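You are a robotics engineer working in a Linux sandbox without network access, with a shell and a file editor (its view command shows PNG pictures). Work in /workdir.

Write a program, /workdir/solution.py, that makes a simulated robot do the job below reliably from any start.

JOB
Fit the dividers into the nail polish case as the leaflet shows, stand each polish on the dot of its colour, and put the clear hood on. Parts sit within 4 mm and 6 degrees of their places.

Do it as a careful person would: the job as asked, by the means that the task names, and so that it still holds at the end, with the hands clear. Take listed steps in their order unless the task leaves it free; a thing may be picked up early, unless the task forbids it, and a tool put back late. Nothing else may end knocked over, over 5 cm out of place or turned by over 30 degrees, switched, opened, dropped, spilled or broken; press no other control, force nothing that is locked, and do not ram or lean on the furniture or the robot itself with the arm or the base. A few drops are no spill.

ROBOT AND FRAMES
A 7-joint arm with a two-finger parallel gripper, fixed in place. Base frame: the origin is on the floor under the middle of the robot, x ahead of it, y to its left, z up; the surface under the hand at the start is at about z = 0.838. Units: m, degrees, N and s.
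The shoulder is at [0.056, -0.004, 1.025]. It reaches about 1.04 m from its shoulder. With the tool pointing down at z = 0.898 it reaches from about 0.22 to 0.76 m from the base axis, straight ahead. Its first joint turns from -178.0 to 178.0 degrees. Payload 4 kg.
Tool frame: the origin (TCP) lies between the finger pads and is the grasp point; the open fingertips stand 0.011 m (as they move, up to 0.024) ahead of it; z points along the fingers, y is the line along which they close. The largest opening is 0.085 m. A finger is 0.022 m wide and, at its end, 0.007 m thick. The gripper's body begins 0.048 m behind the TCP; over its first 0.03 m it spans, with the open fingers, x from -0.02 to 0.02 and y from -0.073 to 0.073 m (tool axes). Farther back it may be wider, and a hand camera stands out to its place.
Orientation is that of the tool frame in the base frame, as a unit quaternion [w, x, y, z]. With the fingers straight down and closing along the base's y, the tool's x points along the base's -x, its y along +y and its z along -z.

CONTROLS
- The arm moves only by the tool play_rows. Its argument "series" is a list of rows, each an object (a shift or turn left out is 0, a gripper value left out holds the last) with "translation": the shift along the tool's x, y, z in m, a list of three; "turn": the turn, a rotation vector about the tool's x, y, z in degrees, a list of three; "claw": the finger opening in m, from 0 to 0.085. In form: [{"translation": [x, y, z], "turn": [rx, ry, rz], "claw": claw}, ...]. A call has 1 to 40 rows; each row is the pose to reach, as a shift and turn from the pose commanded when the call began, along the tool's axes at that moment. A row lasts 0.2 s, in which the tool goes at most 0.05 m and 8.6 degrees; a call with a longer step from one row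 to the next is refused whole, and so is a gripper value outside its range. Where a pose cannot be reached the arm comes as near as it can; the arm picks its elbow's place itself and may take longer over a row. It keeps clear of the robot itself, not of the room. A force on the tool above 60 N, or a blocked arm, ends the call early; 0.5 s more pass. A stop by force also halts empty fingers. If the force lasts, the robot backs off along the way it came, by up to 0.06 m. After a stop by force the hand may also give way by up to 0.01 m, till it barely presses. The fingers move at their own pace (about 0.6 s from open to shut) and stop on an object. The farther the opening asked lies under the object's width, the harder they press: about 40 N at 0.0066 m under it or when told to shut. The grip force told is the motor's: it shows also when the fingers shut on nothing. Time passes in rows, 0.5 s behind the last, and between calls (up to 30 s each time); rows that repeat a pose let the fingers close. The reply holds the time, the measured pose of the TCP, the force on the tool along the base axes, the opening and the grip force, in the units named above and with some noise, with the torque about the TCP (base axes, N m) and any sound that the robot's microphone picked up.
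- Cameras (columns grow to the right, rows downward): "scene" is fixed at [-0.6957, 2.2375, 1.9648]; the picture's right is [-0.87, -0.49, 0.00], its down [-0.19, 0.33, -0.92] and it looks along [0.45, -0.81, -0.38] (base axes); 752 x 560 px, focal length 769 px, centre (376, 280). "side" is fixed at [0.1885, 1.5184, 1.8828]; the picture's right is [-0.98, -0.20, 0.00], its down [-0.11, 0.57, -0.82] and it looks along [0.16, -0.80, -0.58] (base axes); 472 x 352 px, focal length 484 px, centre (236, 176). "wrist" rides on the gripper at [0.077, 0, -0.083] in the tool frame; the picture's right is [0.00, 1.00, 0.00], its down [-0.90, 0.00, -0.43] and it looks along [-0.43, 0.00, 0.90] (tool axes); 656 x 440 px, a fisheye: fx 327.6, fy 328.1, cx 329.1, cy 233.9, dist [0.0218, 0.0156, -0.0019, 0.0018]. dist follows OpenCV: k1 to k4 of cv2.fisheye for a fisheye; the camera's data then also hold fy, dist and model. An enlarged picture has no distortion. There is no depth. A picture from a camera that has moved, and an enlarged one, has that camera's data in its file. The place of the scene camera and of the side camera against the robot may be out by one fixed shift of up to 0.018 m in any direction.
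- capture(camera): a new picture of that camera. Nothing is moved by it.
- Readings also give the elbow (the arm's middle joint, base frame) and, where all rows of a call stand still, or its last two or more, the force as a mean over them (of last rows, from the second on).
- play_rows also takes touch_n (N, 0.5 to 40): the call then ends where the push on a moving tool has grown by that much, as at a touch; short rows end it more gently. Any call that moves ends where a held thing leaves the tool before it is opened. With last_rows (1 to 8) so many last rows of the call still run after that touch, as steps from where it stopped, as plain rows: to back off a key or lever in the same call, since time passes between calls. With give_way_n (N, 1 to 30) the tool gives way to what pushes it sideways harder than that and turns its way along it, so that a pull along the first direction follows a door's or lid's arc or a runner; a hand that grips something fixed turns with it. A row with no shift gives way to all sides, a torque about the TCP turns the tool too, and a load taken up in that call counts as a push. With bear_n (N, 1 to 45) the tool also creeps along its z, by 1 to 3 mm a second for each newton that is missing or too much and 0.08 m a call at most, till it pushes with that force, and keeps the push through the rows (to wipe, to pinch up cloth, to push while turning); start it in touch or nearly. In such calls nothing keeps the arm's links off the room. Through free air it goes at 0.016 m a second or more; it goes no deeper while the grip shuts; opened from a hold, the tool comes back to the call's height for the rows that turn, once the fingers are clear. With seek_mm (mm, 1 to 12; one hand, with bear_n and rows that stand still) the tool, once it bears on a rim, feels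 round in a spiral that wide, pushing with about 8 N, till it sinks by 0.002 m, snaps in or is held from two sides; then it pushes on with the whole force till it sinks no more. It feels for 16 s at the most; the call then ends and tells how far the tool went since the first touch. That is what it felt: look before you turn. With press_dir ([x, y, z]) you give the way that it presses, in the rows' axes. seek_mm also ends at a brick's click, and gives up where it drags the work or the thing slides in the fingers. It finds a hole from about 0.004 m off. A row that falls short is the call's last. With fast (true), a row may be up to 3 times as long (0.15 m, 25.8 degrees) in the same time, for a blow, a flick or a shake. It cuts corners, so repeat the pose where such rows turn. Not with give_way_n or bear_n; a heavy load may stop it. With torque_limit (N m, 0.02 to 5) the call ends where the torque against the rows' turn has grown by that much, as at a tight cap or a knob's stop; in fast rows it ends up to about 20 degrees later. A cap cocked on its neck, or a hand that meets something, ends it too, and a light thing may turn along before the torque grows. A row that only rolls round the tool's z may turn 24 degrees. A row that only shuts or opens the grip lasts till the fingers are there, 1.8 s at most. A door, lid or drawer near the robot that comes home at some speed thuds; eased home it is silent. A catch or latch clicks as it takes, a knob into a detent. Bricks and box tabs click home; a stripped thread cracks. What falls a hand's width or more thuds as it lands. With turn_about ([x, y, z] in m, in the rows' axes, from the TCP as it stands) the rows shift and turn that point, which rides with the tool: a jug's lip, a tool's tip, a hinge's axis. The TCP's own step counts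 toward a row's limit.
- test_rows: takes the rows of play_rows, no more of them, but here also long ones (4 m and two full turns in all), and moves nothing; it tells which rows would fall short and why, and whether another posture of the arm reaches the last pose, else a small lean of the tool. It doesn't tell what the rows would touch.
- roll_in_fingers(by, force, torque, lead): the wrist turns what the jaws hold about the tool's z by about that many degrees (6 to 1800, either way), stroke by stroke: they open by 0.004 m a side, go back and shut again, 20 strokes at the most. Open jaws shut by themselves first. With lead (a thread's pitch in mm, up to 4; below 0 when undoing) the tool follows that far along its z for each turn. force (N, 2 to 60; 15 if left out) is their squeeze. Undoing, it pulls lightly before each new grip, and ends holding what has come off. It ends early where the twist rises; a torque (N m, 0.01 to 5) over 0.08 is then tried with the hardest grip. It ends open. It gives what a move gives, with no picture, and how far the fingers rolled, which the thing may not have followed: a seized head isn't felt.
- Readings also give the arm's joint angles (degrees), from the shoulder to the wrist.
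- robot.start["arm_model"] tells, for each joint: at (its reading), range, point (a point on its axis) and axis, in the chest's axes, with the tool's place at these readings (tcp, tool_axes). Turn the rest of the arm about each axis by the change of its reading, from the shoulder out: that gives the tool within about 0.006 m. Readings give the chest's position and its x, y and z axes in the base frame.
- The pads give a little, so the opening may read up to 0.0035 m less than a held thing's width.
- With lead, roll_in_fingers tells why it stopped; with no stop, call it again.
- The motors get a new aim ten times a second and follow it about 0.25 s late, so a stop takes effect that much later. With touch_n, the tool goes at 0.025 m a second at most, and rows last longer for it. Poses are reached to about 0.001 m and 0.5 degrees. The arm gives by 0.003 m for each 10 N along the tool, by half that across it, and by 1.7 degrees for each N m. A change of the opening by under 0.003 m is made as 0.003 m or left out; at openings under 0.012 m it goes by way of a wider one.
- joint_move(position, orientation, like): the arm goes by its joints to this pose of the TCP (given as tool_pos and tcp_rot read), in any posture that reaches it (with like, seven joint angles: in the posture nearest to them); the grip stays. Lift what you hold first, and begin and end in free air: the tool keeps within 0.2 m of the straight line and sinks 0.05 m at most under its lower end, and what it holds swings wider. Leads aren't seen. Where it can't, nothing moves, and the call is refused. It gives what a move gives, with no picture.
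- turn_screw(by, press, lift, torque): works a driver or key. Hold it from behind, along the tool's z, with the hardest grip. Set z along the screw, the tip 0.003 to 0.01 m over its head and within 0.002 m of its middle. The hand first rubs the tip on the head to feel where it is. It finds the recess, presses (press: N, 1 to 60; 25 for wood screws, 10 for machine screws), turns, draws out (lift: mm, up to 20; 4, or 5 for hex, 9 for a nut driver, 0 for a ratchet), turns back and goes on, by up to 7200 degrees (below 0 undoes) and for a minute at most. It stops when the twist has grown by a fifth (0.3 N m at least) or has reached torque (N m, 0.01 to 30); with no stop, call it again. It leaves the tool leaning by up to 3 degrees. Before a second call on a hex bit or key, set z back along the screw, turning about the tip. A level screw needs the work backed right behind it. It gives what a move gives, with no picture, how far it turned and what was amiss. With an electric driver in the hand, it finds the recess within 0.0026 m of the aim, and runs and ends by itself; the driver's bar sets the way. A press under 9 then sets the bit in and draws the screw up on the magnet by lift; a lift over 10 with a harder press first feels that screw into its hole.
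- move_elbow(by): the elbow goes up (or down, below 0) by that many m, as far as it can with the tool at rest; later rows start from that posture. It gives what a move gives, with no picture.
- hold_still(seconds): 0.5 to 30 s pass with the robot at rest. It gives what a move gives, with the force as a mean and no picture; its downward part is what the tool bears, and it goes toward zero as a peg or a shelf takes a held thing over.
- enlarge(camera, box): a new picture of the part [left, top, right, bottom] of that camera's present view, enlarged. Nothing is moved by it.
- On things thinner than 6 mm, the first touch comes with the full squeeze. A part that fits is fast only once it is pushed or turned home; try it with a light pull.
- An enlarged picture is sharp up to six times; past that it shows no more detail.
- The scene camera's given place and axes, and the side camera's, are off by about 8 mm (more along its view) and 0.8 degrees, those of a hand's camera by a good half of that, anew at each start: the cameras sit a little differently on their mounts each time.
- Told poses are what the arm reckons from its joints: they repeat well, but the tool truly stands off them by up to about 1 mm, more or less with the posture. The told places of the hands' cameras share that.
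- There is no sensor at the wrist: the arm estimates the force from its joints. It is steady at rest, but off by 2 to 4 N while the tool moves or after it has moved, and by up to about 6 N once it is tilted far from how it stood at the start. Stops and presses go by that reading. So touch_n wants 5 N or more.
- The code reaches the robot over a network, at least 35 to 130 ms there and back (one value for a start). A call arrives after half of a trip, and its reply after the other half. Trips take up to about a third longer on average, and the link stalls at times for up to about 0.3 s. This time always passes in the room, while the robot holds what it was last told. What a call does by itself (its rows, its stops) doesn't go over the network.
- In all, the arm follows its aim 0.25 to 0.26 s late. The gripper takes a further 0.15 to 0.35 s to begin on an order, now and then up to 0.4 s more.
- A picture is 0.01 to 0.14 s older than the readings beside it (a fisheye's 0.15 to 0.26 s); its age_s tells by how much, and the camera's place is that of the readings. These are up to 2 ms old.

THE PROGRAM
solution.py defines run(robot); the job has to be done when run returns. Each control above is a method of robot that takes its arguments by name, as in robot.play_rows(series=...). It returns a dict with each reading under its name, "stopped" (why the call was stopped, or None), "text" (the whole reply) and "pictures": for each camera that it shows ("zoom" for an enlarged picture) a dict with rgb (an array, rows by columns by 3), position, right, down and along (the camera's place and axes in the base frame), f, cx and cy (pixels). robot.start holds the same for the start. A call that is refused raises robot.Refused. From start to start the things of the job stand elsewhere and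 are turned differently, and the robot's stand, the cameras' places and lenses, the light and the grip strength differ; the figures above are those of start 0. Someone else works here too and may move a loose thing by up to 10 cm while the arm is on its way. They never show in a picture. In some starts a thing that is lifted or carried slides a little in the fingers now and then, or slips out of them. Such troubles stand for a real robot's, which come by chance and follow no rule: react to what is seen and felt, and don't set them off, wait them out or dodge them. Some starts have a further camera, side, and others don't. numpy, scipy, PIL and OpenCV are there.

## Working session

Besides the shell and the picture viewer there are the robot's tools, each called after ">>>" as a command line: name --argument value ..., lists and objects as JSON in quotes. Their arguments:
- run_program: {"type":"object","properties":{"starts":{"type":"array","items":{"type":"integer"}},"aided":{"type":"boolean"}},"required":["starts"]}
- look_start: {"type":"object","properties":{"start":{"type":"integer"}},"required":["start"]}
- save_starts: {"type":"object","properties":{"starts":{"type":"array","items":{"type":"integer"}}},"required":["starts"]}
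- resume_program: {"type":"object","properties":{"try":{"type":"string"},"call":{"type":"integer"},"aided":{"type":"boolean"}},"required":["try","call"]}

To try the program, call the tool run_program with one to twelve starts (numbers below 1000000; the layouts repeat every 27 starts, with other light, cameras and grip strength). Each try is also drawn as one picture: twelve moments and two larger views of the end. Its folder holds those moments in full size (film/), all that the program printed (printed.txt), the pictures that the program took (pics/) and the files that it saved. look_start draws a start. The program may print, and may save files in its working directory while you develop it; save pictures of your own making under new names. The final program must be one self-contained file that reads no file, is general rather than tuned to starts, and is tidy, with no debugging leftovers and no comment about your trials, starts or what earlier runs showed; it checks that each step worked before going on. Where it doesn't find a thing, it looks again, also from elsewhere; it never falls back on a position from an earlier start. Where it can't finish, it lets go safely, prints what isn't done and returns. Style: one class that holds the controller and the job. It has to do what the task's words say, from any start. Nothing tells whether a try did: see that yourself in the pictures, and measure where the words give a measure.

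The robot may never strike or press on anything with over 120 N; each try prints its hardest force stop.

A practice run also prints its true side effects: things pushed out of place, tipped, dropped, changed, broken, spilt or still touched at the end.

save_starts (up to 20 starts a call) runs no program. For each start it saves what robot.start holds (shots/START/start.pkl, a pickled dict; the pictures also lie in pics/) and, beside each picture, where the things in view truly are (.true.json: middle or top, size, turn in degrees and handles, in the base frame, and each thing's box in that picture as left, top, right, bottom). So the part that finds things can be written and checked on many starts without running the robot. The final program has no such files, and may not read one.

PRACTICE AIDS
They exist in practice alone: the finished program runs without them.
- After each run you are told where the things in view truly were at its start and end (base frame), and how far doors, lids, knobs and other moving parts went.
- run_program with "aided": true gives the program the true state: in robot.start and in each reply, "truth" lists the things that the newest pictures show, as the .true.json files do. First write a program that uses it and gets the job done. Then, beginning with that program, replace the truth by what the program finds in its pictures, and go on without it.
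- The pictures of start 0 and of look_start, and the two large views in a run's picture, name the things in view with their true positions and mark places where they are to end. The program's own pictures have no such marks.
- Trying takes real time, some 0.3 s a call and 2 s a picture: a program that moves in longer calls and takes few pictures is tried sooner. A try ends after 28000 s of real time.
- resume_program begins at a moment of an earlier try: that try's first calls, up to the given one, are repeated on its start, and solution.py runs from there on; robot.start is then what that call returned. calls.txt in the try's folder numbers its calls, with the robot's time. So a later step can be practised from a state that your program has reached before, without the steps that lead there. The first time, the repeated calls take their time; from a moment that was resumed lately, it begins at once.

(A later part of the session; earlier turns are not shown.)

>>> run_program --starts '[255,210,211,212,213,214,215,217]' --aided true

```text
start 255: the program ran to its end; ended at 1082 s after 640 calls; force stops 0; side effects: none; picture: runs/046_start255/film.png
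truly, at the start (base frame, m): nail polish case middle [0.524, -0.012, 0.861], turned -91.0 degrees; long grey divider middle [0.61, -0.182, 0.863], turned 4.0 degrees; short brown divider middle [0.616, -0.258, 0.863], turned 4.0 degrees; long grey divider middle [0.613, -0.22, 0.863], turned 4.0 degrees; short brown divider middle [0.619, -0.295, 0.863], turned 4.0 degrees; blue nail polish middle [0.629, 0.184, 0.882], turned -161.0 degrees; yellow nail polish middle [0.491, 0.388, 0.882], turned -118.0 degrees; pink nail polish middle [0.636, 0.262, 0.882], turned 38.0 degrees; teal nail polish middle [0.536, 0.289, 0.882], turned 9.0 degrees; red nail polish middle [0.562, 0.153, 0.882], turned 30.0 degrees; white nail polish middle [0.564, 0.345, 0.882], turned -120.0 degrees; purple nail polish middle [0.559, 0.209, 0.882], turned 99.0 degrees; orange nail polish middle [0.398, 0.209, 0.852], turned -91.0 degrees; green nail polish middle [0.615, 0.345, 0.882], turned -90.0 degrees; clear hood middle [0.626, -0.395, 0.898], turned -86.0 degrees; polish board middle [0.555, 0.255, 0.842], turned -90.0 degrees
truly, at the end (base frame, m): nail polish case middle [0.524, -0.012, 0.861], turned -91.0 degrees; long grey divider middle [0.544, -0.012, 0.867], turned -91.0 degrees; short brown divider middle [0.616, -0.257, 0.863], turned 4.0 degrees; long grey divider middle [0.504, -0.011, 0.867], turned -91.0 degrees; short brown divider middle [0.619, -0.295, 0.863], turned 4.0 degrees; blue nail polish middle [0.629, 0.184, 0.882], turned -161.0 degrees; yellow nail polish middle [0.491, 0.388, 0.882], turned -118.0 degrees; pink nail polish middle [0.636, 0.262, 0.882], turned 38.0 degrees; teal nail polish middle [0.536, 0.289, 0.882], turned 9.0 degrees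; red nail polish middle [0.562, 0.153, 0.882], turned 30.0 degrees; white nail polish middle [0.564, 0.345, 0.882], turned -120.0 degrees; purple nail polish middle [0.559, 0.209, 0.882], turned 99.0 degrees; orange nail polish middle [0.398, 0.209, 0.852], turned -91.0 degrees; green nail polish middle [0.615, 0.345, 0.882], turned -90.0 degrees; clear hood middle [0.626, -0.395, 0.898], turned -86.0 degrees; steamer nozzle middle [0.646, 0.45, 1.003], turned to -0.0 degrees (shut 0.0, open 30.0)
truly, parts that move: wax warmer dial turns from 0 (shut) to 180 (open) degrees: 0 at the start, 0 to 0 on the way, 0 at the end; straightener jaw turns from 0 (shut) to 8 (open) degrees: 8 at the start, 8 to 8 on the way, 8 at the end; steamer nozzle turns from 0 (shut) to 30 (open) degrees: -0 at the start, -0 to -0 on the way, -0 at the end; make-up mirror head turns from 0 (shut) to 25 (open) degrees: 0 at the start, 0 to 0 on the way, 0 at the end; hair straightener switch slides from 0 (shut) to 10 (open) mm: 0 at the start, 0 to 0 on the way, 0 at the end
Trouble: the grey 1 part slipped out of the fingers
Trouble: the grey 1 part slipped out of the fingers
Trouble: the hand has no room to take the brown 1 part
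Trouble: the hand has no room to take the brown 1 part
Trouble: the hand has no room to take the brown 1 part
Trouble: the hand has no room to take the brown 1 part
Trouble: the hand has no room to take the brown 1 part
Trouble: the hand has no room to take the brown 1 part
Trouble: the hand has no room to take the brown 1 part
Trouble: the hand has no room to take the brown 1 part
Not done: brown 1, brown 2, teal, blue, purple, green, white, pink, yellow, orange, red, hood

start 210: the program ran to its end; ended at 1137 s after 625 calls; force stops 0; side effects: none; picture: runs/046_start210/film.png
truly, at the start (base frame, m): nail polish case middle [0.401, 0.385, 0.861], turned -36.0 degrees; long grey divider middle [0.518, 0.299, 0.863], turned 48.0 degrees; short brown divider middle [0.575, 0.248, 0.863], turned 48.0 degrees; long grey divider middle [0.547, 0.274, 0.863], turned 48.0 degrees; short brown divider middle [0.603, 0.223, 0.863], turned 48.0 degrees; blue nail polish middle [0.121, 0.652, 0.882], turned -45.0 degrees; yellow nail polish middle [0.367, 0.605, 0.882], turned -33.0 degrees; pink nail polish middle [0.23, 0.552, 0.882], turned 56.0 degrees; teal nail polish middle [0.248, 0.411, 0.852], turned 130.0 degrees; red nail polish middle [0.228, 0.667, 0.882], turned 114.0 degrees; white nail polish middle [0.255, 0.606, 0.882], turned 1.0 degrees; purple nail polish middle [0.333, 0.555, 0.882], turned -113.0 degrees; orange nail polish middle [0.295, 0.645, 0.882], turned 60.0 degrees; green nail polish middle [0.195, 0.618, 0.882], turned -130.0 degrees; clear hood middle [0.677, 0.156, 0.898], turned -42.0 degrees; polish board middle [0.247, 0.608, 0.842], turned -45.0 degrees
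truly, at the end (base frame, m): nail polish case middle [0.401, 0.385, 0.861], turned -36.0 degrees; long grey divider middle [0.413, 0.401, 0.867], turned -36.0 degrees; short brown divider middle [0.419, 0.372, 0.867], turned 54.0 degrees; long grey divider middle [0.389, 0.369, 0.867], turned 144.0 degrees; short brown divider middle [0.603, 0.223, 0.863], turned 48.0 degrees; blue nail polish middle [0.121, 0.652, 0.882], turned -45.0 degrees; yellow nail polish middle [0.367, 0.605, 0.882], turned -33.0 degrees; pink nail polish middle [0.23, 0.552, 0.882], turned 56.0 degrees; teal nail polish middle [0.248, 0.411, 0.852], turned 130.0 degrees; red nail polish middle [0.228, 0.667, 0.882], turned 114.0 degrees; white nail polish middle [0.255, 0.606, 0.882], turned 1.0 degrees; purple nail polish middle [0.333, 0.555, 0.882], turned -113.0 degrees; orange nail polish middle [0.295, 0.645, 0.882], turned 60.0 degrees; green nail polish middle [0.195, 0.618, 0.882], turned -130.0 degrees; clear hood middle [0.677, 0.156, 0.898], turned -42.0 degrees; steamer nozzle middle [0.174, 0.81, 1.003], turned to -0.0 degrees (shut 0.0, open 30.0)
truly, parts that move: wax warmer dial turns from 0 (shut) to 180 (open) degrees: 0 at the start, 0 to 0 on the way, 0 at the end; straightener jaw turns from 0 (shut) to 8 (open) degrees: 8 at the start, 8 to 8 on the way, 8 at the end; steamer nozzle turns from 0 (shut) to 30 (open) degrees: -0 at the start, -0 to -0 on the way, -0 at the end; make-up mirror head turns from 0 (shut) to 25 (open) degrees: 0 at the start, 0 to 0 on the way, 0 at the end; hair straightener switch slides from 0 (shut) to 10 (open) mm: 0 at the start, 0 to 0 on the way, 0 at the end
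Trouble: the grey 1 part slipped out of the fingers
Trouble: the grey 2 part slipped out of the fingers
Trouble: the hand has no room to take the brown 2 part
Trouble: the hand has no room to take the brown 2 part
Trouble: the hand has no room to take the brown 2 part
Trouble: the hand has no room to take the brown 2 part
Trouble: the hand has no room to take the brown 2 part
Trouble: the hand has no room to take the brown 2 part
Trouble: the hand has no room to take the brown 2 part
Trouble: the hand has no room to take the brown 2 part
Not done: brown 2, teal, blue, purple, green, white, pink, yellow, orange, red, hood

start 211: the program ran to its end; ended at 1031 s after 596 calls; force stops 0; side effects: none; picture: runs/046_start211/film.png
truly, at the start (base frame, m): nail polish case middle [0.55, -0.15, 0.861], turned -90.0 degrees; long grey divider middle [0.533, -0.285, 0.863], turned 3.0 degrees; short brown divider middle [0.537, -0.361, 0.863], turned 3.0 degrees; long grey divider middle [0.535, -0.323, 0.863], turned 3.0 degrees; short brown divider middle [0.54, -0.399, 0.863], turned 3.0 degrees; blue nail polish middle [0.47, 0.101, 0.882], turned 129.0 degrees; yellow nail polish middle [0.461, 0.234, 0.882], turned -151.0 degrees; pink nail polish middle [0.542, 0.068, 0.882], turned -151.0 degrees; teal nail polish middle [0.473, 0.039, 0.882], turned -87.0 degrees; red nail polish middle [0.607, 0.016, 0.882], turned -110.0 degrees; white nail polish middle [0.516, 0.17, 0.882], turned -46.0 degrees; purple nail polish middle [0.596, 0.144, 0.882], turned 153.0 degrees; orange nail polish middle [0.551, -0.033, 0.882], turned 107.0 degrees; green nail polish middle [0.607, 0.209, 0.882], turned -166.0 degrees; clear hood middle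 [0.545, -0.499, 0.898], turned -87.0 degrees; polish board middle [0.528, 0.102, 0.842], turned -87.0 degrees
truly, at the end (base frame, m): nail polish case middle [0.55, -0.15, 0.861], turned -90.0 degrees; long grey divider middle [0.57, -0.149, 0.867], turned -90.0 degrees; short brown divider middle [0.551, -0.173, 0.867], turned 0.0 degrees; long grey divider middle [0.53, -0.15, 0.867], turned 90.0 degrees; short brown divider middle [0.539, -0.398, 0.863], turned 3.0 degrees; blue nail polish middle [0.47, 0.101, 0.882], turned 129.0 degrees; yellow nail polish middle [0.461, 0.234, 0.882], turned -151.0 degrees; pink nail polish middle [0.542, 0.068, 0.882], turned -151.0 degrees; teal nail polish middle [0.473, 0.039, 0.882], turned -87.0 degrees; red nail polish middle [0.607, 0.016, 0.882], turned -110.0 degrees; white nail polish middle [0.516, 0.17, 0.882], turned -46.0 degrees; purple nail polish middle [0.596, 0.144, 0.882], turned 153.0 degrees; orange nail polish middle [0.551, -0.033, 0.882], turned 107.0 degrees; green nail polish middle [0.607, 0.209, 0.882], turned -166.0 degrees; clear hood middle [0.545, -0.498, 0.898], turned -87.0 degrees; steamer nozzle middle [0.646, 0.3, 1.003], turned to -0.0 degrees (shut 0.0, open 30.0)
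truly, parts that move: steamer nozzle turns from 0 (shut) to 30 (open) degrees: -0 at the start, -0 to -0 on the way, -0 at the end; wax warmer dial turns from 0 (shut) to 180 (open) degrees: 0 at the start, 0 to 0 on the way, 0 at the end; straightener jaw turns from 0 (shut) to 8 (open) degrees: 8 at the start, 8 to 8 on the way, 8 at the end; make-up mirror head turns from 0 (shut) to 25 (open) degrees: 0 at the start, 0 to 0 on the way, 0 at the end
Trouble: the grey 2 part slipped out of the fingers
Trouble: the brown 1 part slipped out of the fingers
Trouble: the hand has no room to take the brown 2 part
Trouble: the hand has no room to take the brown 2 part
Trouble: the hand has no room to take the brown 2 part
Trouble: the hand has no room to take the brown 2 part
Trouble: the hand has no room to take the brown 2 part
Trouble: the hand has no room to take the brown 2 part
Trouble: the hand has no room to take the brown 2 part
Trouble: the hand has no room to take the brown 2 part
Not done: brown 2, teal, blue, purple, green, white, pink, yellow, orange, red, hood

start 212: the program ran to its end; ended at 1144 s after 627 calls; force stops 0; side effects: none; picture: runs/046_start212/film.png
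truly, at the start (base frame, m): nail polish case middle [0.515, 0.361, 0.861], turned -41.0 degrees; long grey divider middle [0.627, 0.253, 0.863], turned 44.0 degrees; short brown divider middle [0.679, 0.198, 0.863], turned 44.0 degrees; long grey divider middle [0.653, 0.226, 0.863], turned 44.0 degrees; short brown divider middle [0.705, 0.171, 0.863], turned 44.0 degrees; blue nail polish middle [0.373, 0.49, 0.882], turned 135.0 degrees; yellow nail polish middle [0.297, 0.528, 0.882], turned 166.0 degrees; pink nail polish middle [0.351, 0.656, 0.882], turned 114.0 degrees; teal nail polish middle [0.488, 0.512, 0.882], turned 111.0 degrees; red nail polish middle [0.382, 0.419, 0.882], turned 46.0 degrees; white nail polish middle [0.267, 0.675, 0.882], turned 71.0 degrees; purple nail polish middle [0.444, 0.467, 0.882], turned -56.0 degrees; orange nail polish middle [0.366, 0.573, 0.882], turned -160.0 degrees; green nail polish middle [0.46, 0.562, 0.882], turned 96.0 degrees; clear hood middle [0.774, 0.099, 0.898], turned -46.0 degrees; polish board middle [0.347, 0.56, 0.842], turned -45.0 degrees
truly, at the end (base frame, m): nail polish case middle [0.515, 0.361, 0.861], turned -41.0 degrees; long grey divider middle [0.528, 0.376, 0.867], turned -41.0 degrees; short brown divider middle [0.705, 0.172, 0.863], turned 44.0 degrees; blue nail polish middle [0.373, 0.49, 0.882], turned 135.0 degrees; yellow nail polish middle [0.297, 0.528, 0.882], turned 166.0 degrees; pink nail polish middle [0.351, 0.656, 0.882], turned 114.0 degrees; teal nail polish middle [0.488, 0.512, 0.882], turned 111.0 degrees; red nail polish middle [0.382, 0.419, 0.882], turned 46.0 degrees; white nail polish middle [0.267, 0.675, 0.882], turned 71.0 degrees; purple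 nail polish middle [0.444, 0.467, 0.882], turned -56.0 degrees; orange nail polish middle [0.366, 0.573, 0.882], turned -160.0 degrees; green nail polish middle [0.46, 0.562, 0.882], turned 96.0 degrees; clear hood middle [0.774, 0.099, 0.898], turned -46.0 degrees; steamer nozzle middle [0.28, 0.775, 1.003], turned to -0.0 degrees (shut 0.0, open 30.0); cuticle oil bottle middle [0.528, 0.824, 1.287], turned -40.0 degrees; facial steamer middle [0.35, 0.845, 0.933], turned -45.0 degrees
truly, parts that move: wax warmer dial turns from 0 (shut) to 180 (open) degrees: 0 at the start, 0 to 0 on the way, 0 at the end; straightener jaw turns from 0 (shut) to 8 (open) degrees: 8 at the start, 8 to 8 on the way, 8 at the end; steamer nozzle turns from 0 (shut) to 30 (open) degrees: -0 at the start, -0 to -0 on the way, -0 at the end; make-up mirror head turns from 0 (shut) to 25 (open) degrees: 0 at the start, 0 to 0 on the way, 0 at the end; hair straightener switch slides from 0 (shut) to 10 (open) mm: 0 at the start, 0 to 0 on the way, 0 at the end
Trouble: the grey 1 part slipped out of the fingers
Trouble: the grey 2 part slipped out of the fingers
Trouble: the brown 1 part slipped out of the fingers
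Trouble: the hand has no room to take the brown 2 part
Trouble: the hand has no room to take the brown 2 part
Trouble: the hand has no room to take the brown 2 part
Trouble: the hand has no room to take the brown 2 part
Trouble: the hand has no room to take the brown 2 part
Trouble: the hand has no room to take the brown 2 part
Trouble: the hand has no room to take the brown 2 part
Trouble: the hand has no room to take the brown 2 part
Not done: brown 2, teal, blue, purple, green, white, pink, yellow, orange, red, hood

start 213: the program ran to its end; ended at 1520 s after 774 calls; force stops 0; side effects: none; picture: runs/046_start213/film.png
truly, at the start (base frame, m): nail polish case middle [0.406, 0.406, 0.861], turned -43.0 degrees; long grey divider middle [0.513, 0.306, 0.863], turned 42.0 degrees; short brown divider middle [0.563, 0.25, 0.863], turned 42.0 degrees; long grey divider middle [0.538, 0.278, 0.863], turned 42.0 degrees; short brown divider middle [0.588, 0.221, 0.863], turned 42.0 degrees; blue nail polish middle [0.174, 0.811, 0.853], turned 44.0 degrees; yellow nail polish middle [0.129, 0.527, 0.852], turned 134.0 degrees; pink nail polish middle [0.225, 0.583, 0.882], turned 56.0 degrees; teal nail polish middle [0.372, 0.561, 0.882], turned -34.0 degrees; red nail polish middle [0.269, 0.474, 0.882], turned -174.0 degrees; white nail polish middle [0.247, 0.535, 0.882], turned 166.0 degrees; purple nail polish middle [0.107, 0.66, 0.882], turned -141.0 degrees; orange nail polish middle [0.342, 0.633, 0.882], turned 48.0 degrees; green nail polish middle [0.169, 0.687, 0.882], turned 134.0 degrees; clear hood middle [0.655, 0.146, 0.898], turned -48.0 degrees; divider board middle [0.603, 0.205, 0.848], turned -48.0 degrees
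truly, at the end (base frame, m): nail polish case middle [0.406, 0.406, 0.861], turned -43.0 degrees; long grey divider middle [0.42, 0.421, 0.867], turned 137.0 degrees; short brown divider middle [0.617, 0.112, 0.93], turned 132.0 degrees; long grey divider middle [0.393, 0.391, 0.867], turned 138.0 degrees; short brown divider middle [0.573, 0.211, 0.863], turned 47.0 degrees; blue nail polish middle [0.174, 0.811, 0.853], turned 44.0 degrees; yellow nail polish middle [0.129, 0.527, 0.852], turned 134.0 degrees; pink nail polish middle [0.225, 0.583, 0.882], turned 56.0 degrees; teal nail polish middle [0.372, 0.561, 0.882], turned -34.0 degrees; red nail polish middle [0.269, 0.474, 0.882], turned -174.0 degrees; white nail polish middle [0.247, 0.535, 0.882], turned 166.0 degrees; purple nail polish middle [0.107, 0.66, 0.882], turned -141.0 degrees; orange nail polish middle [0.342, 0.633, 0.882], turned 48.0 degrees; green nail polish middle [0.169, 0.687, 0.882], turned 134.0 degrees; clear hood middle [0.652, 0.149, 0.898], turned -43.0 degrees; perfume bottle middle [0.741, 0.551, 1.288], turned -43.0 degrees
truly, parts that move: wax warmer dial turns from 0 (shut) to 180 (open) degrees: 0 at the start, 0 to 0 on the way, 0 at the end; straightener jaw turns from 0 (shut) to 8 (open) degrees: 8 at the start, 8 to 8 on the way, 8 at the end; steamer nozzle turns from 0 (shut) to 30 (open) degrees: -0 at the start, -0 to -0 on the way, -0 at the end; make-up mirror head turns from 0 (shut) to 25 (open) degrees: 0 at the start, 0 to 0 on the way, 0 at the end; hair straightener switch slides from 0 (shut) to 10 (open) mm: 0 at the start, 0 to 0 on the way, 0 at the end
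Trouble: the grey 1 part slipped out of the fingers
Trouble: the grey 2 part slipped out of the fingers
Trouble: the brown 1 part slipped out of the fingers
Trouble: the fingers missed the brown 1 part
Trouble: the brown 1 part is not in sight
Trouble: the brown 1 part is not in sight
Trouble: the brown 1 part is not in sight
Trouble: the brown 1 part is not in sight
Trouble: the brown 1 part is not in sight
Trouble: the brown 1 part is not in sight
Not done: brown 1, brown 2, teal, blue, purple, green, white, pink, yellow, orange, red, hood

start 214: the program ran to its end; ended at 1162 s after 654 calls; force stops 0; side effects: none; picture: runs/046_start214/film.png
truly, at the start (base frame, m): nail polish case middle [0.539, -0.045, 0.861], turned -95.0 degrees; long grey divider middle [0.484, -0.19, 0.863], turned 5.0 degrees; short brown divider middle [0.491, -0.266, 0.863], turned 5.0 degrees; long grey divider middle [0.487, -0.228, 0.863], turned 5.0 degrees; short brown divider middle [0.494, -0.303, 0.863], turned 5.0 degrees; blue nail polish middle [0.469, 0.155, 0.882], turned 29.0 degrees; yellow nail polish middle [0.616, 0.198, 0.882], turned -49.0 degrees; pink nail polish middle [0.402, 0.266, 0.852], turned -96.0 degrees; teal nail polish middle [0.573, 0.35, 0.882], turned 18.0 degrees; red nail polish middle [0.485, 0.101, 0.882], turned -93.0 degrees; white nail polish middle [0.544, 0.187, 0.882], turned -96.0 degrees; purple nail polish middle [0.596, 0.268, 0.882], turned -162.0 degrees; orange nail polish middle [0.548, 0.098, 0.882], turned -93.0 degrees; green nail polish middle [0.62, 0.125, 0.882], turned 23.0 degrees; clear hood middle [0.503, -0.403, 0.898], turned -85.0 degrees; divider board middle [0.496, -0.325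, 0.848], turned -85.0 degrees
truly, at the end (base frame, m): nail polish case middle [0.539, -0.045, 0.861], turned -95.0 degrees; long grey divider middle [0.52, -0.043, 0.867], turned -95.0 degrees; short brown divider middle [0.538, -0.068, 0.867], turned -5.0 degrees; long grey divider middle [0.559, -0.046, 0.867], turned -95.0 degrees; short brown divider middle [0.494, -0.303, 0.863], turned 5.0 degrees; blue nail polish middle [0.469, 0.155, 0.882], turned 29.0 degrees; yellow nail polish middle [0.616, 0.198, 0.882], turned -49.0 degrees; pink nail polish middle [0.402, 0.266, 0.852], turned -96.0 degrees; teal nail polish middle [0.573, 0.35, 0.882], turned 18.0 degrees; red nail polish middle [0.485, 0.101, 0.882], turned -93.0 degrees; white nail polish middle [0.544, 0.187, 0.882], turned -96.0 degrees; purple nail polish middle [0.596, 0.268, 0.882], turned -162.0 degrees; orange nail polish middle [0.548, 0.098, 0.882], turned -93.0 degrees; green nail polish middle [0.62, 0.125, 0.882], turned 23.0 degrees; clear hood middle [0.503, -0.403, 0.898], turned -85.0 degrees; steamer nozzle middle [0.646, 0.4, 1.003], turned to -0.0 degrees (shut 0.0, open 30.0)
truly, parts that move: wax warmer dial turns from 0 (shut) to 180 (open) degrees: 0 at the start, 0 to 0 on the way, 0 at the end; straightener jaw turns from 0 (shut) to 8 (open) degrees: 8 at the start, 8 to 8 on the way, 8 at the end; steamer nozzle turns from 0 (shut) to 30 (open) degrees: -0 at the start, -0 to -0 on the way, -0 at the end; make-up mirror head turns from 0 (shut) to 25 (open) degrees: 0 at the start, 0 to 0 on the way, 0 at the end; hair straightener switch slides from 0 (shut) to 10 (open) mm: 0 at the start, 0 to 0 on the way, 0 at the end
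Trouble: the grey 1 part slipped out of the fingers
Trouble: the grey 2 part slipped out of the fingers
Trouble: the brown 1 part slipped out of the fingers
Trouble: the hand has no room to take the brown 2 part
Trouble: the hand has no room to take the brown 2 part
Trouble: the hand has no room to take the brown 2 part
Trouble: the hand has no room to take the brown 2 part
Trouble: the hand has no room to take the brown 2 part
Trouble: the hand has no room to take the brown 2 part
Trouble: the hand has no room to take the brown 2 part
Trouble: the hand has no room to take the brown 2 part
Not done: brown 2, teal, blue, purple, green, white, pink, yellow, orange, red, hood

start 215: the program ran to its end; ended at 994 s after 575 calls; force stops 0; side effects: none; picture: runs/046_start215/film.png
truly, at the start (base frame, m): nail polish case middle [0.6, -0.15, 0.861], turned -90.0 degrees; long grey divider middle [0.589, -0.285, 0.863], turned -5.0 degrees; short brown divider middle [0.583, -0.361, 0.863], turned -5.0 degrees; long grey divider middle [0.586, -0.323, 0.863], turned -5.0 degrees; short brown divider middle [0.58, -0.399, 0.863], turned -5.0 degrees; blue nail polish middle [0.683, 0.188, 0.882], turned 150.0 degrees; yellow nail polish middle [0.663, 0.238, 0.882], turned 97.0 degrees; pink nail polish middle [0.532, 0.1, 0.882], turned -56.0 degrees; teal nail polish middle [0.662, 0.037, 0.882], turned 160.0 degrees; red nail polish middle [0.522, 0.038, 0.882], turned -152.0 degrees; white nail polish middle [0.615, 0.098, 0.882], turned 47.0 degrees; purple nail polish middle [0.683, 0.091, 0.882], turned 39.0 degrees; orange nail polish middle [0.586, 0.166, 0.882], turned 30.0 degrees; green nail polish middle [0.686, -0.026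, 0.882], turned 87.0 degrees; clear hood middle [0.572, -0.499, 0.898], turned -95.0 degrees; polish board middle [0.605, 0.105, 0.842], turned -90.0 degrees
truly, at the end (base frame, m): nail polish case middle [0.6, -0.15, 0.861], turned -90.0 degrees; long grey divider middle [0.62, -0.15, 0.867], turned -90.0 degrees; short brown divider middle [0.6, -0.173, 0.867], turned 0.0 degrees; long grey divider middle [0.58, -0.15, 0.867], turned -90.0 degrees; short brown divider middle [0.58, -0.399, 0.863], turned -5.0 degrees; blue nail polish middle [0.683, 0.188, 0.882], turned 150.0 degrees; yellow nail polish middle [0.663, 0.238, 0.882], turned 97.0 degrees; pink nail polish middle [0.532, 0.1, 0.882], turned -56.0 degrees; teal nail polish middle [0.662, 0.037, 0.882], turned 160.0 degrees; red nail polish middle [0.522, 0.038, 0.882], turned -152.0 degrees; white nail polish middle [0.615, 0.098, 0.882], turned 47.0 degrees; purple nail polish middle [0.683, 0.091, 0.882], turned 39.0 degrees; orange nail polish middle [0.586, 0.166, 0.882], turned 30.0 degrees; green nail polish middle [0.686, -0.026, 0.882], turned 87.0 degrees; clear hood middle [0.572, -0.499, 0.898], turned -95.0 degrees; steamer nozzle middle [0.696, 0.3, 1.003], turned to -0.0 degrees (shut 0.0, open 30.0)
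truly, parts that move: steamer nozzle turns from 0 (shut) to 30 (open) degrees: -0 at the start, -0 to -0 on the way, -0 at the end; wax warmer dial turns from 0 (shut) to 180 (open) degrees: 0 at the start, 0 to 0 on the way, 0 at the end; straightener jaw turns from 0 (shut) to 8 (open) degrees: 8 at the start, 8 to 8 on the way, 8 at the end; make-up mirror head turns from 0 (shut) to 25 (open) degrees: 0 at the start, 0 to 0 on the way, 0 at the end
Trouble: the grey 1 part slipped out of the fingers
Trouble: the grey 2 part slipped out of the fingers
Trouble: the hand has no room to take the brown 2 part
Trouble: the hand has no room to take the brown 2 part
Trouble: the hand has no room to take the brown 2 part
Trouble: the hand has no room to take the brown 2 part
Trouble: the hand has no room to take the brown 2 part
Trouble: the hand has no room to take the brown 2 part
Trouble: the hand has no room to take the brown 2 part
Trouble: the hand has no room to take the brown 2 part
Not done: brown 2, teal, blue, purple, green, white, pink, yellow, orange, red, hood

start 217: the program ran to its end; ended at 1530 s after 718 calls; force stops 0; side effects: none; picture: runs/046_start217/film.png
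truly, at the start (base frame, m): nail polish case middle [0.402, 0.385, 0.861], turned -36.0 degrees; long grey divider middle [0.518, 0.3, 0.863], turned 45.0 degrees; short brown divider middle [0.571, 0.246, 0.863], turned 45.0 degrees; long grey divider middle [0.545, 0.273, 0.863], turned 45.0 degrees; short brown divider middle [0.598, 0.219, 0.863], turned 45.0 degrees; blue nail polish middle [0.237, 0.625, 0.882], turned -142.0 degrees; yellow nail polish middle [0.191, 0.457, 0.852], turned 133.0 degrees; pink nail polish middle [0.155, 0.486, 0.852], turned 134.0 degrees; teal nail polish middle [0.389, 0.557, 0.882], turned -97.0 degrees; red nail polish middle [0.291, 0.45, 0.882], turned -134.0 degrees; white nail polish middle [0.166, 0.697, 0.882], turned -45.0 degrees; purple nail polish middle [0.305, 0.617, 0.882], turned -120.0 degrees; orange nail polish middle [0.26, 0.574, 0.882], turned 138.0 degrees; green nail polish middle [0.251, 0.686, 0.882], turned 67.0 degrees; clear hood middle [0.669, 0.148, 0.898], turned -45.0 degrees; divider board middle [0.614, 0.203, 0.848], turned -45.0 degrees
truly, at the end (base frame, m): nail polish case middle [0.402, 0.385, 0.861], turned -36.0 degrees; long grey divider middle [0.414, 0.401, 0.867], turned -36.0 degrees; short brown divider middle [0.567, 0.219, 0.858], turned 47.0 degrees; long grey divider middle [0.39, 0.369, 0.867], turned 144.0 degrees; short brown divider middle [0.598, 0.219, 0.863], turned 45.0 degrees; blue nail polish middle [0.237, 0.625, 0.882], turned -142.0 degrees; yellow nail polish middle [0.191, 0.457, 0.852], turned 133.0 degrees; pink nail polish middle [0.155, 0.486, 0.852], turned 134.0 degrees; teal nail polish middle [0.389, 0.557, 0.882], turned -97.0 degrees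; red nail polish middle [0.291, 0.45, 0.882], turned -134.0 degrees; white nail polish middle [0.166, 0.697, 0.882], turned -45.0 degrees; purple nail polish middle [0.305, 0.617, 0.882], turned -120.0 degrees; orange nail polish middle [0.26, 0.574, 0.882], turned 138.0 degrees; green nail polish middle [0.251, 0.686, 0.882], turned 67.0 degrees; clear hood middle [0.669, 0.148, 0.898], turned -45.0 degrees; divider board middle [0.614, 0.203, 0.848], turned -45.0 degrees
truly, parts that move: wax warmer dial turns from 0 (shut) to 180 (open) degrees: 0 at the start, 0 to 0 on the way, 0 at the end; straightener jaw turns from 0 (shut) to 8 (open) degrees: 8 at the start, 8 to 8 on the way, 8 at the end; steamer nozzle turns from 0 (shut) to 30 (open) degrees: -0 at the start, -0 to -0 on the way, -0 at the end; make-up mirror head turns from 0 (shut) to 25 (open) degrees: 0 at the start, 0 to 0 on the way, 0 at the end
Trouble: the grey 2 part slipped out of the fingers
Trouble: the grey 2 part slipped out of the fingers
Trouble: the grey 2 part slipped out of the fingers
Trouble: the brown 1 part slipped out of the fingers
Trouble: the fingers cannot get at the brown 1 part
Trouble: the fingers cannot get at the brown 1 part
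Trouble: the fingers cannot get at the brown 1 part
Trouble: the fingers cannot get at the brown 1 part
Trouble: the fingers cannot get at the brown 1 part
Trouble: the fingers cannot get at the brown 1 part
Trouble: the fingers cannot get at the brown 1 part
Not done: brown 1, brown 2, teal, blue, purple, green, white, pink, yellow, orange, red, hood
```

```bash
cd /workdir && cp v/sol_044.py solution.py && diff -r src_044 src; wc -l src/*.py
```

```text
diff -r src_044/a_head.py src/a_head.py
27c27
< KNOB, KNOB_TOP = 0.012, 0.104
---
> ROOF, KNOB, KNOB_TOP = 0.082, 0.012, 0.104
diff -r src_044/d_room.py src/d_room.py
80c80
<         return [(level(-HOOD, 0.0), HOOD, 0), (HOOD[2] * UP, (KNOB_TOP - 0.008) * UP, KNOB + 0.001)]
---
>         return [(level(-HOOD, 0.0), level(HOOD, ROOF), 0), (ROOF * UP, (KNOB_TOP - 0.008) * UP, KNOB + 0.001)]
158c158
<         if abs(frame[2, 3] - BOARD) < 0.002 and tilt_of(frame) < 5:
---
>         if abs(frame[2, 3] - BOARD) < 0.0038 and tilt_of(frame) < 5:
diff -r src_044/e_plan.py src/e_plan.py
137c137
<     return [hood @ pose(out * (abs(out) @ HOOD + 0.014 - WALL) + (HOOD[2] + PLATE / 2) * UP,
---
>     return [hood @ pose(out * (abs(out) @ HOOD + 0.014 - WALL) + (ROOF + PLATE / 2) * UP,
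diff -r src_044/f_robot.py src/f_robot.py
505c505
<         """Set the held part down on the counter, at the first of the goals where the hand has room."""
---
>         """Set the held part down at the first of the goals where the hand has room. The hood's height is felt."""
514,515c514,516
<             if self.lower(goal @ turn) < (0.016 if name in DOTS else 0.008):
<                 self.let_go(goal)
---
>             height, on_hood = self.lower(goal @ turn), goal[2, 3] > COUNTER + ROOF / 2
>             if height < (0.016 if name in DOTS else 0.011 if on_hood else 0.008):
>                 self.let_go(shifted(goal, height * UP) if on_hood else goal)
663c664
<         while setbacks[len(self.seated)] < 5:
---
>         while setbacks[len(self.seated)] < 8:
   310 src/a_head.py
   290 src/b_fit.py
   368 src/c_find.py
   223 src/d_room.py
    65 src/e_arm.py
   239 src/e_plan.py
   681 src/f_robot.py
  2176 total
```

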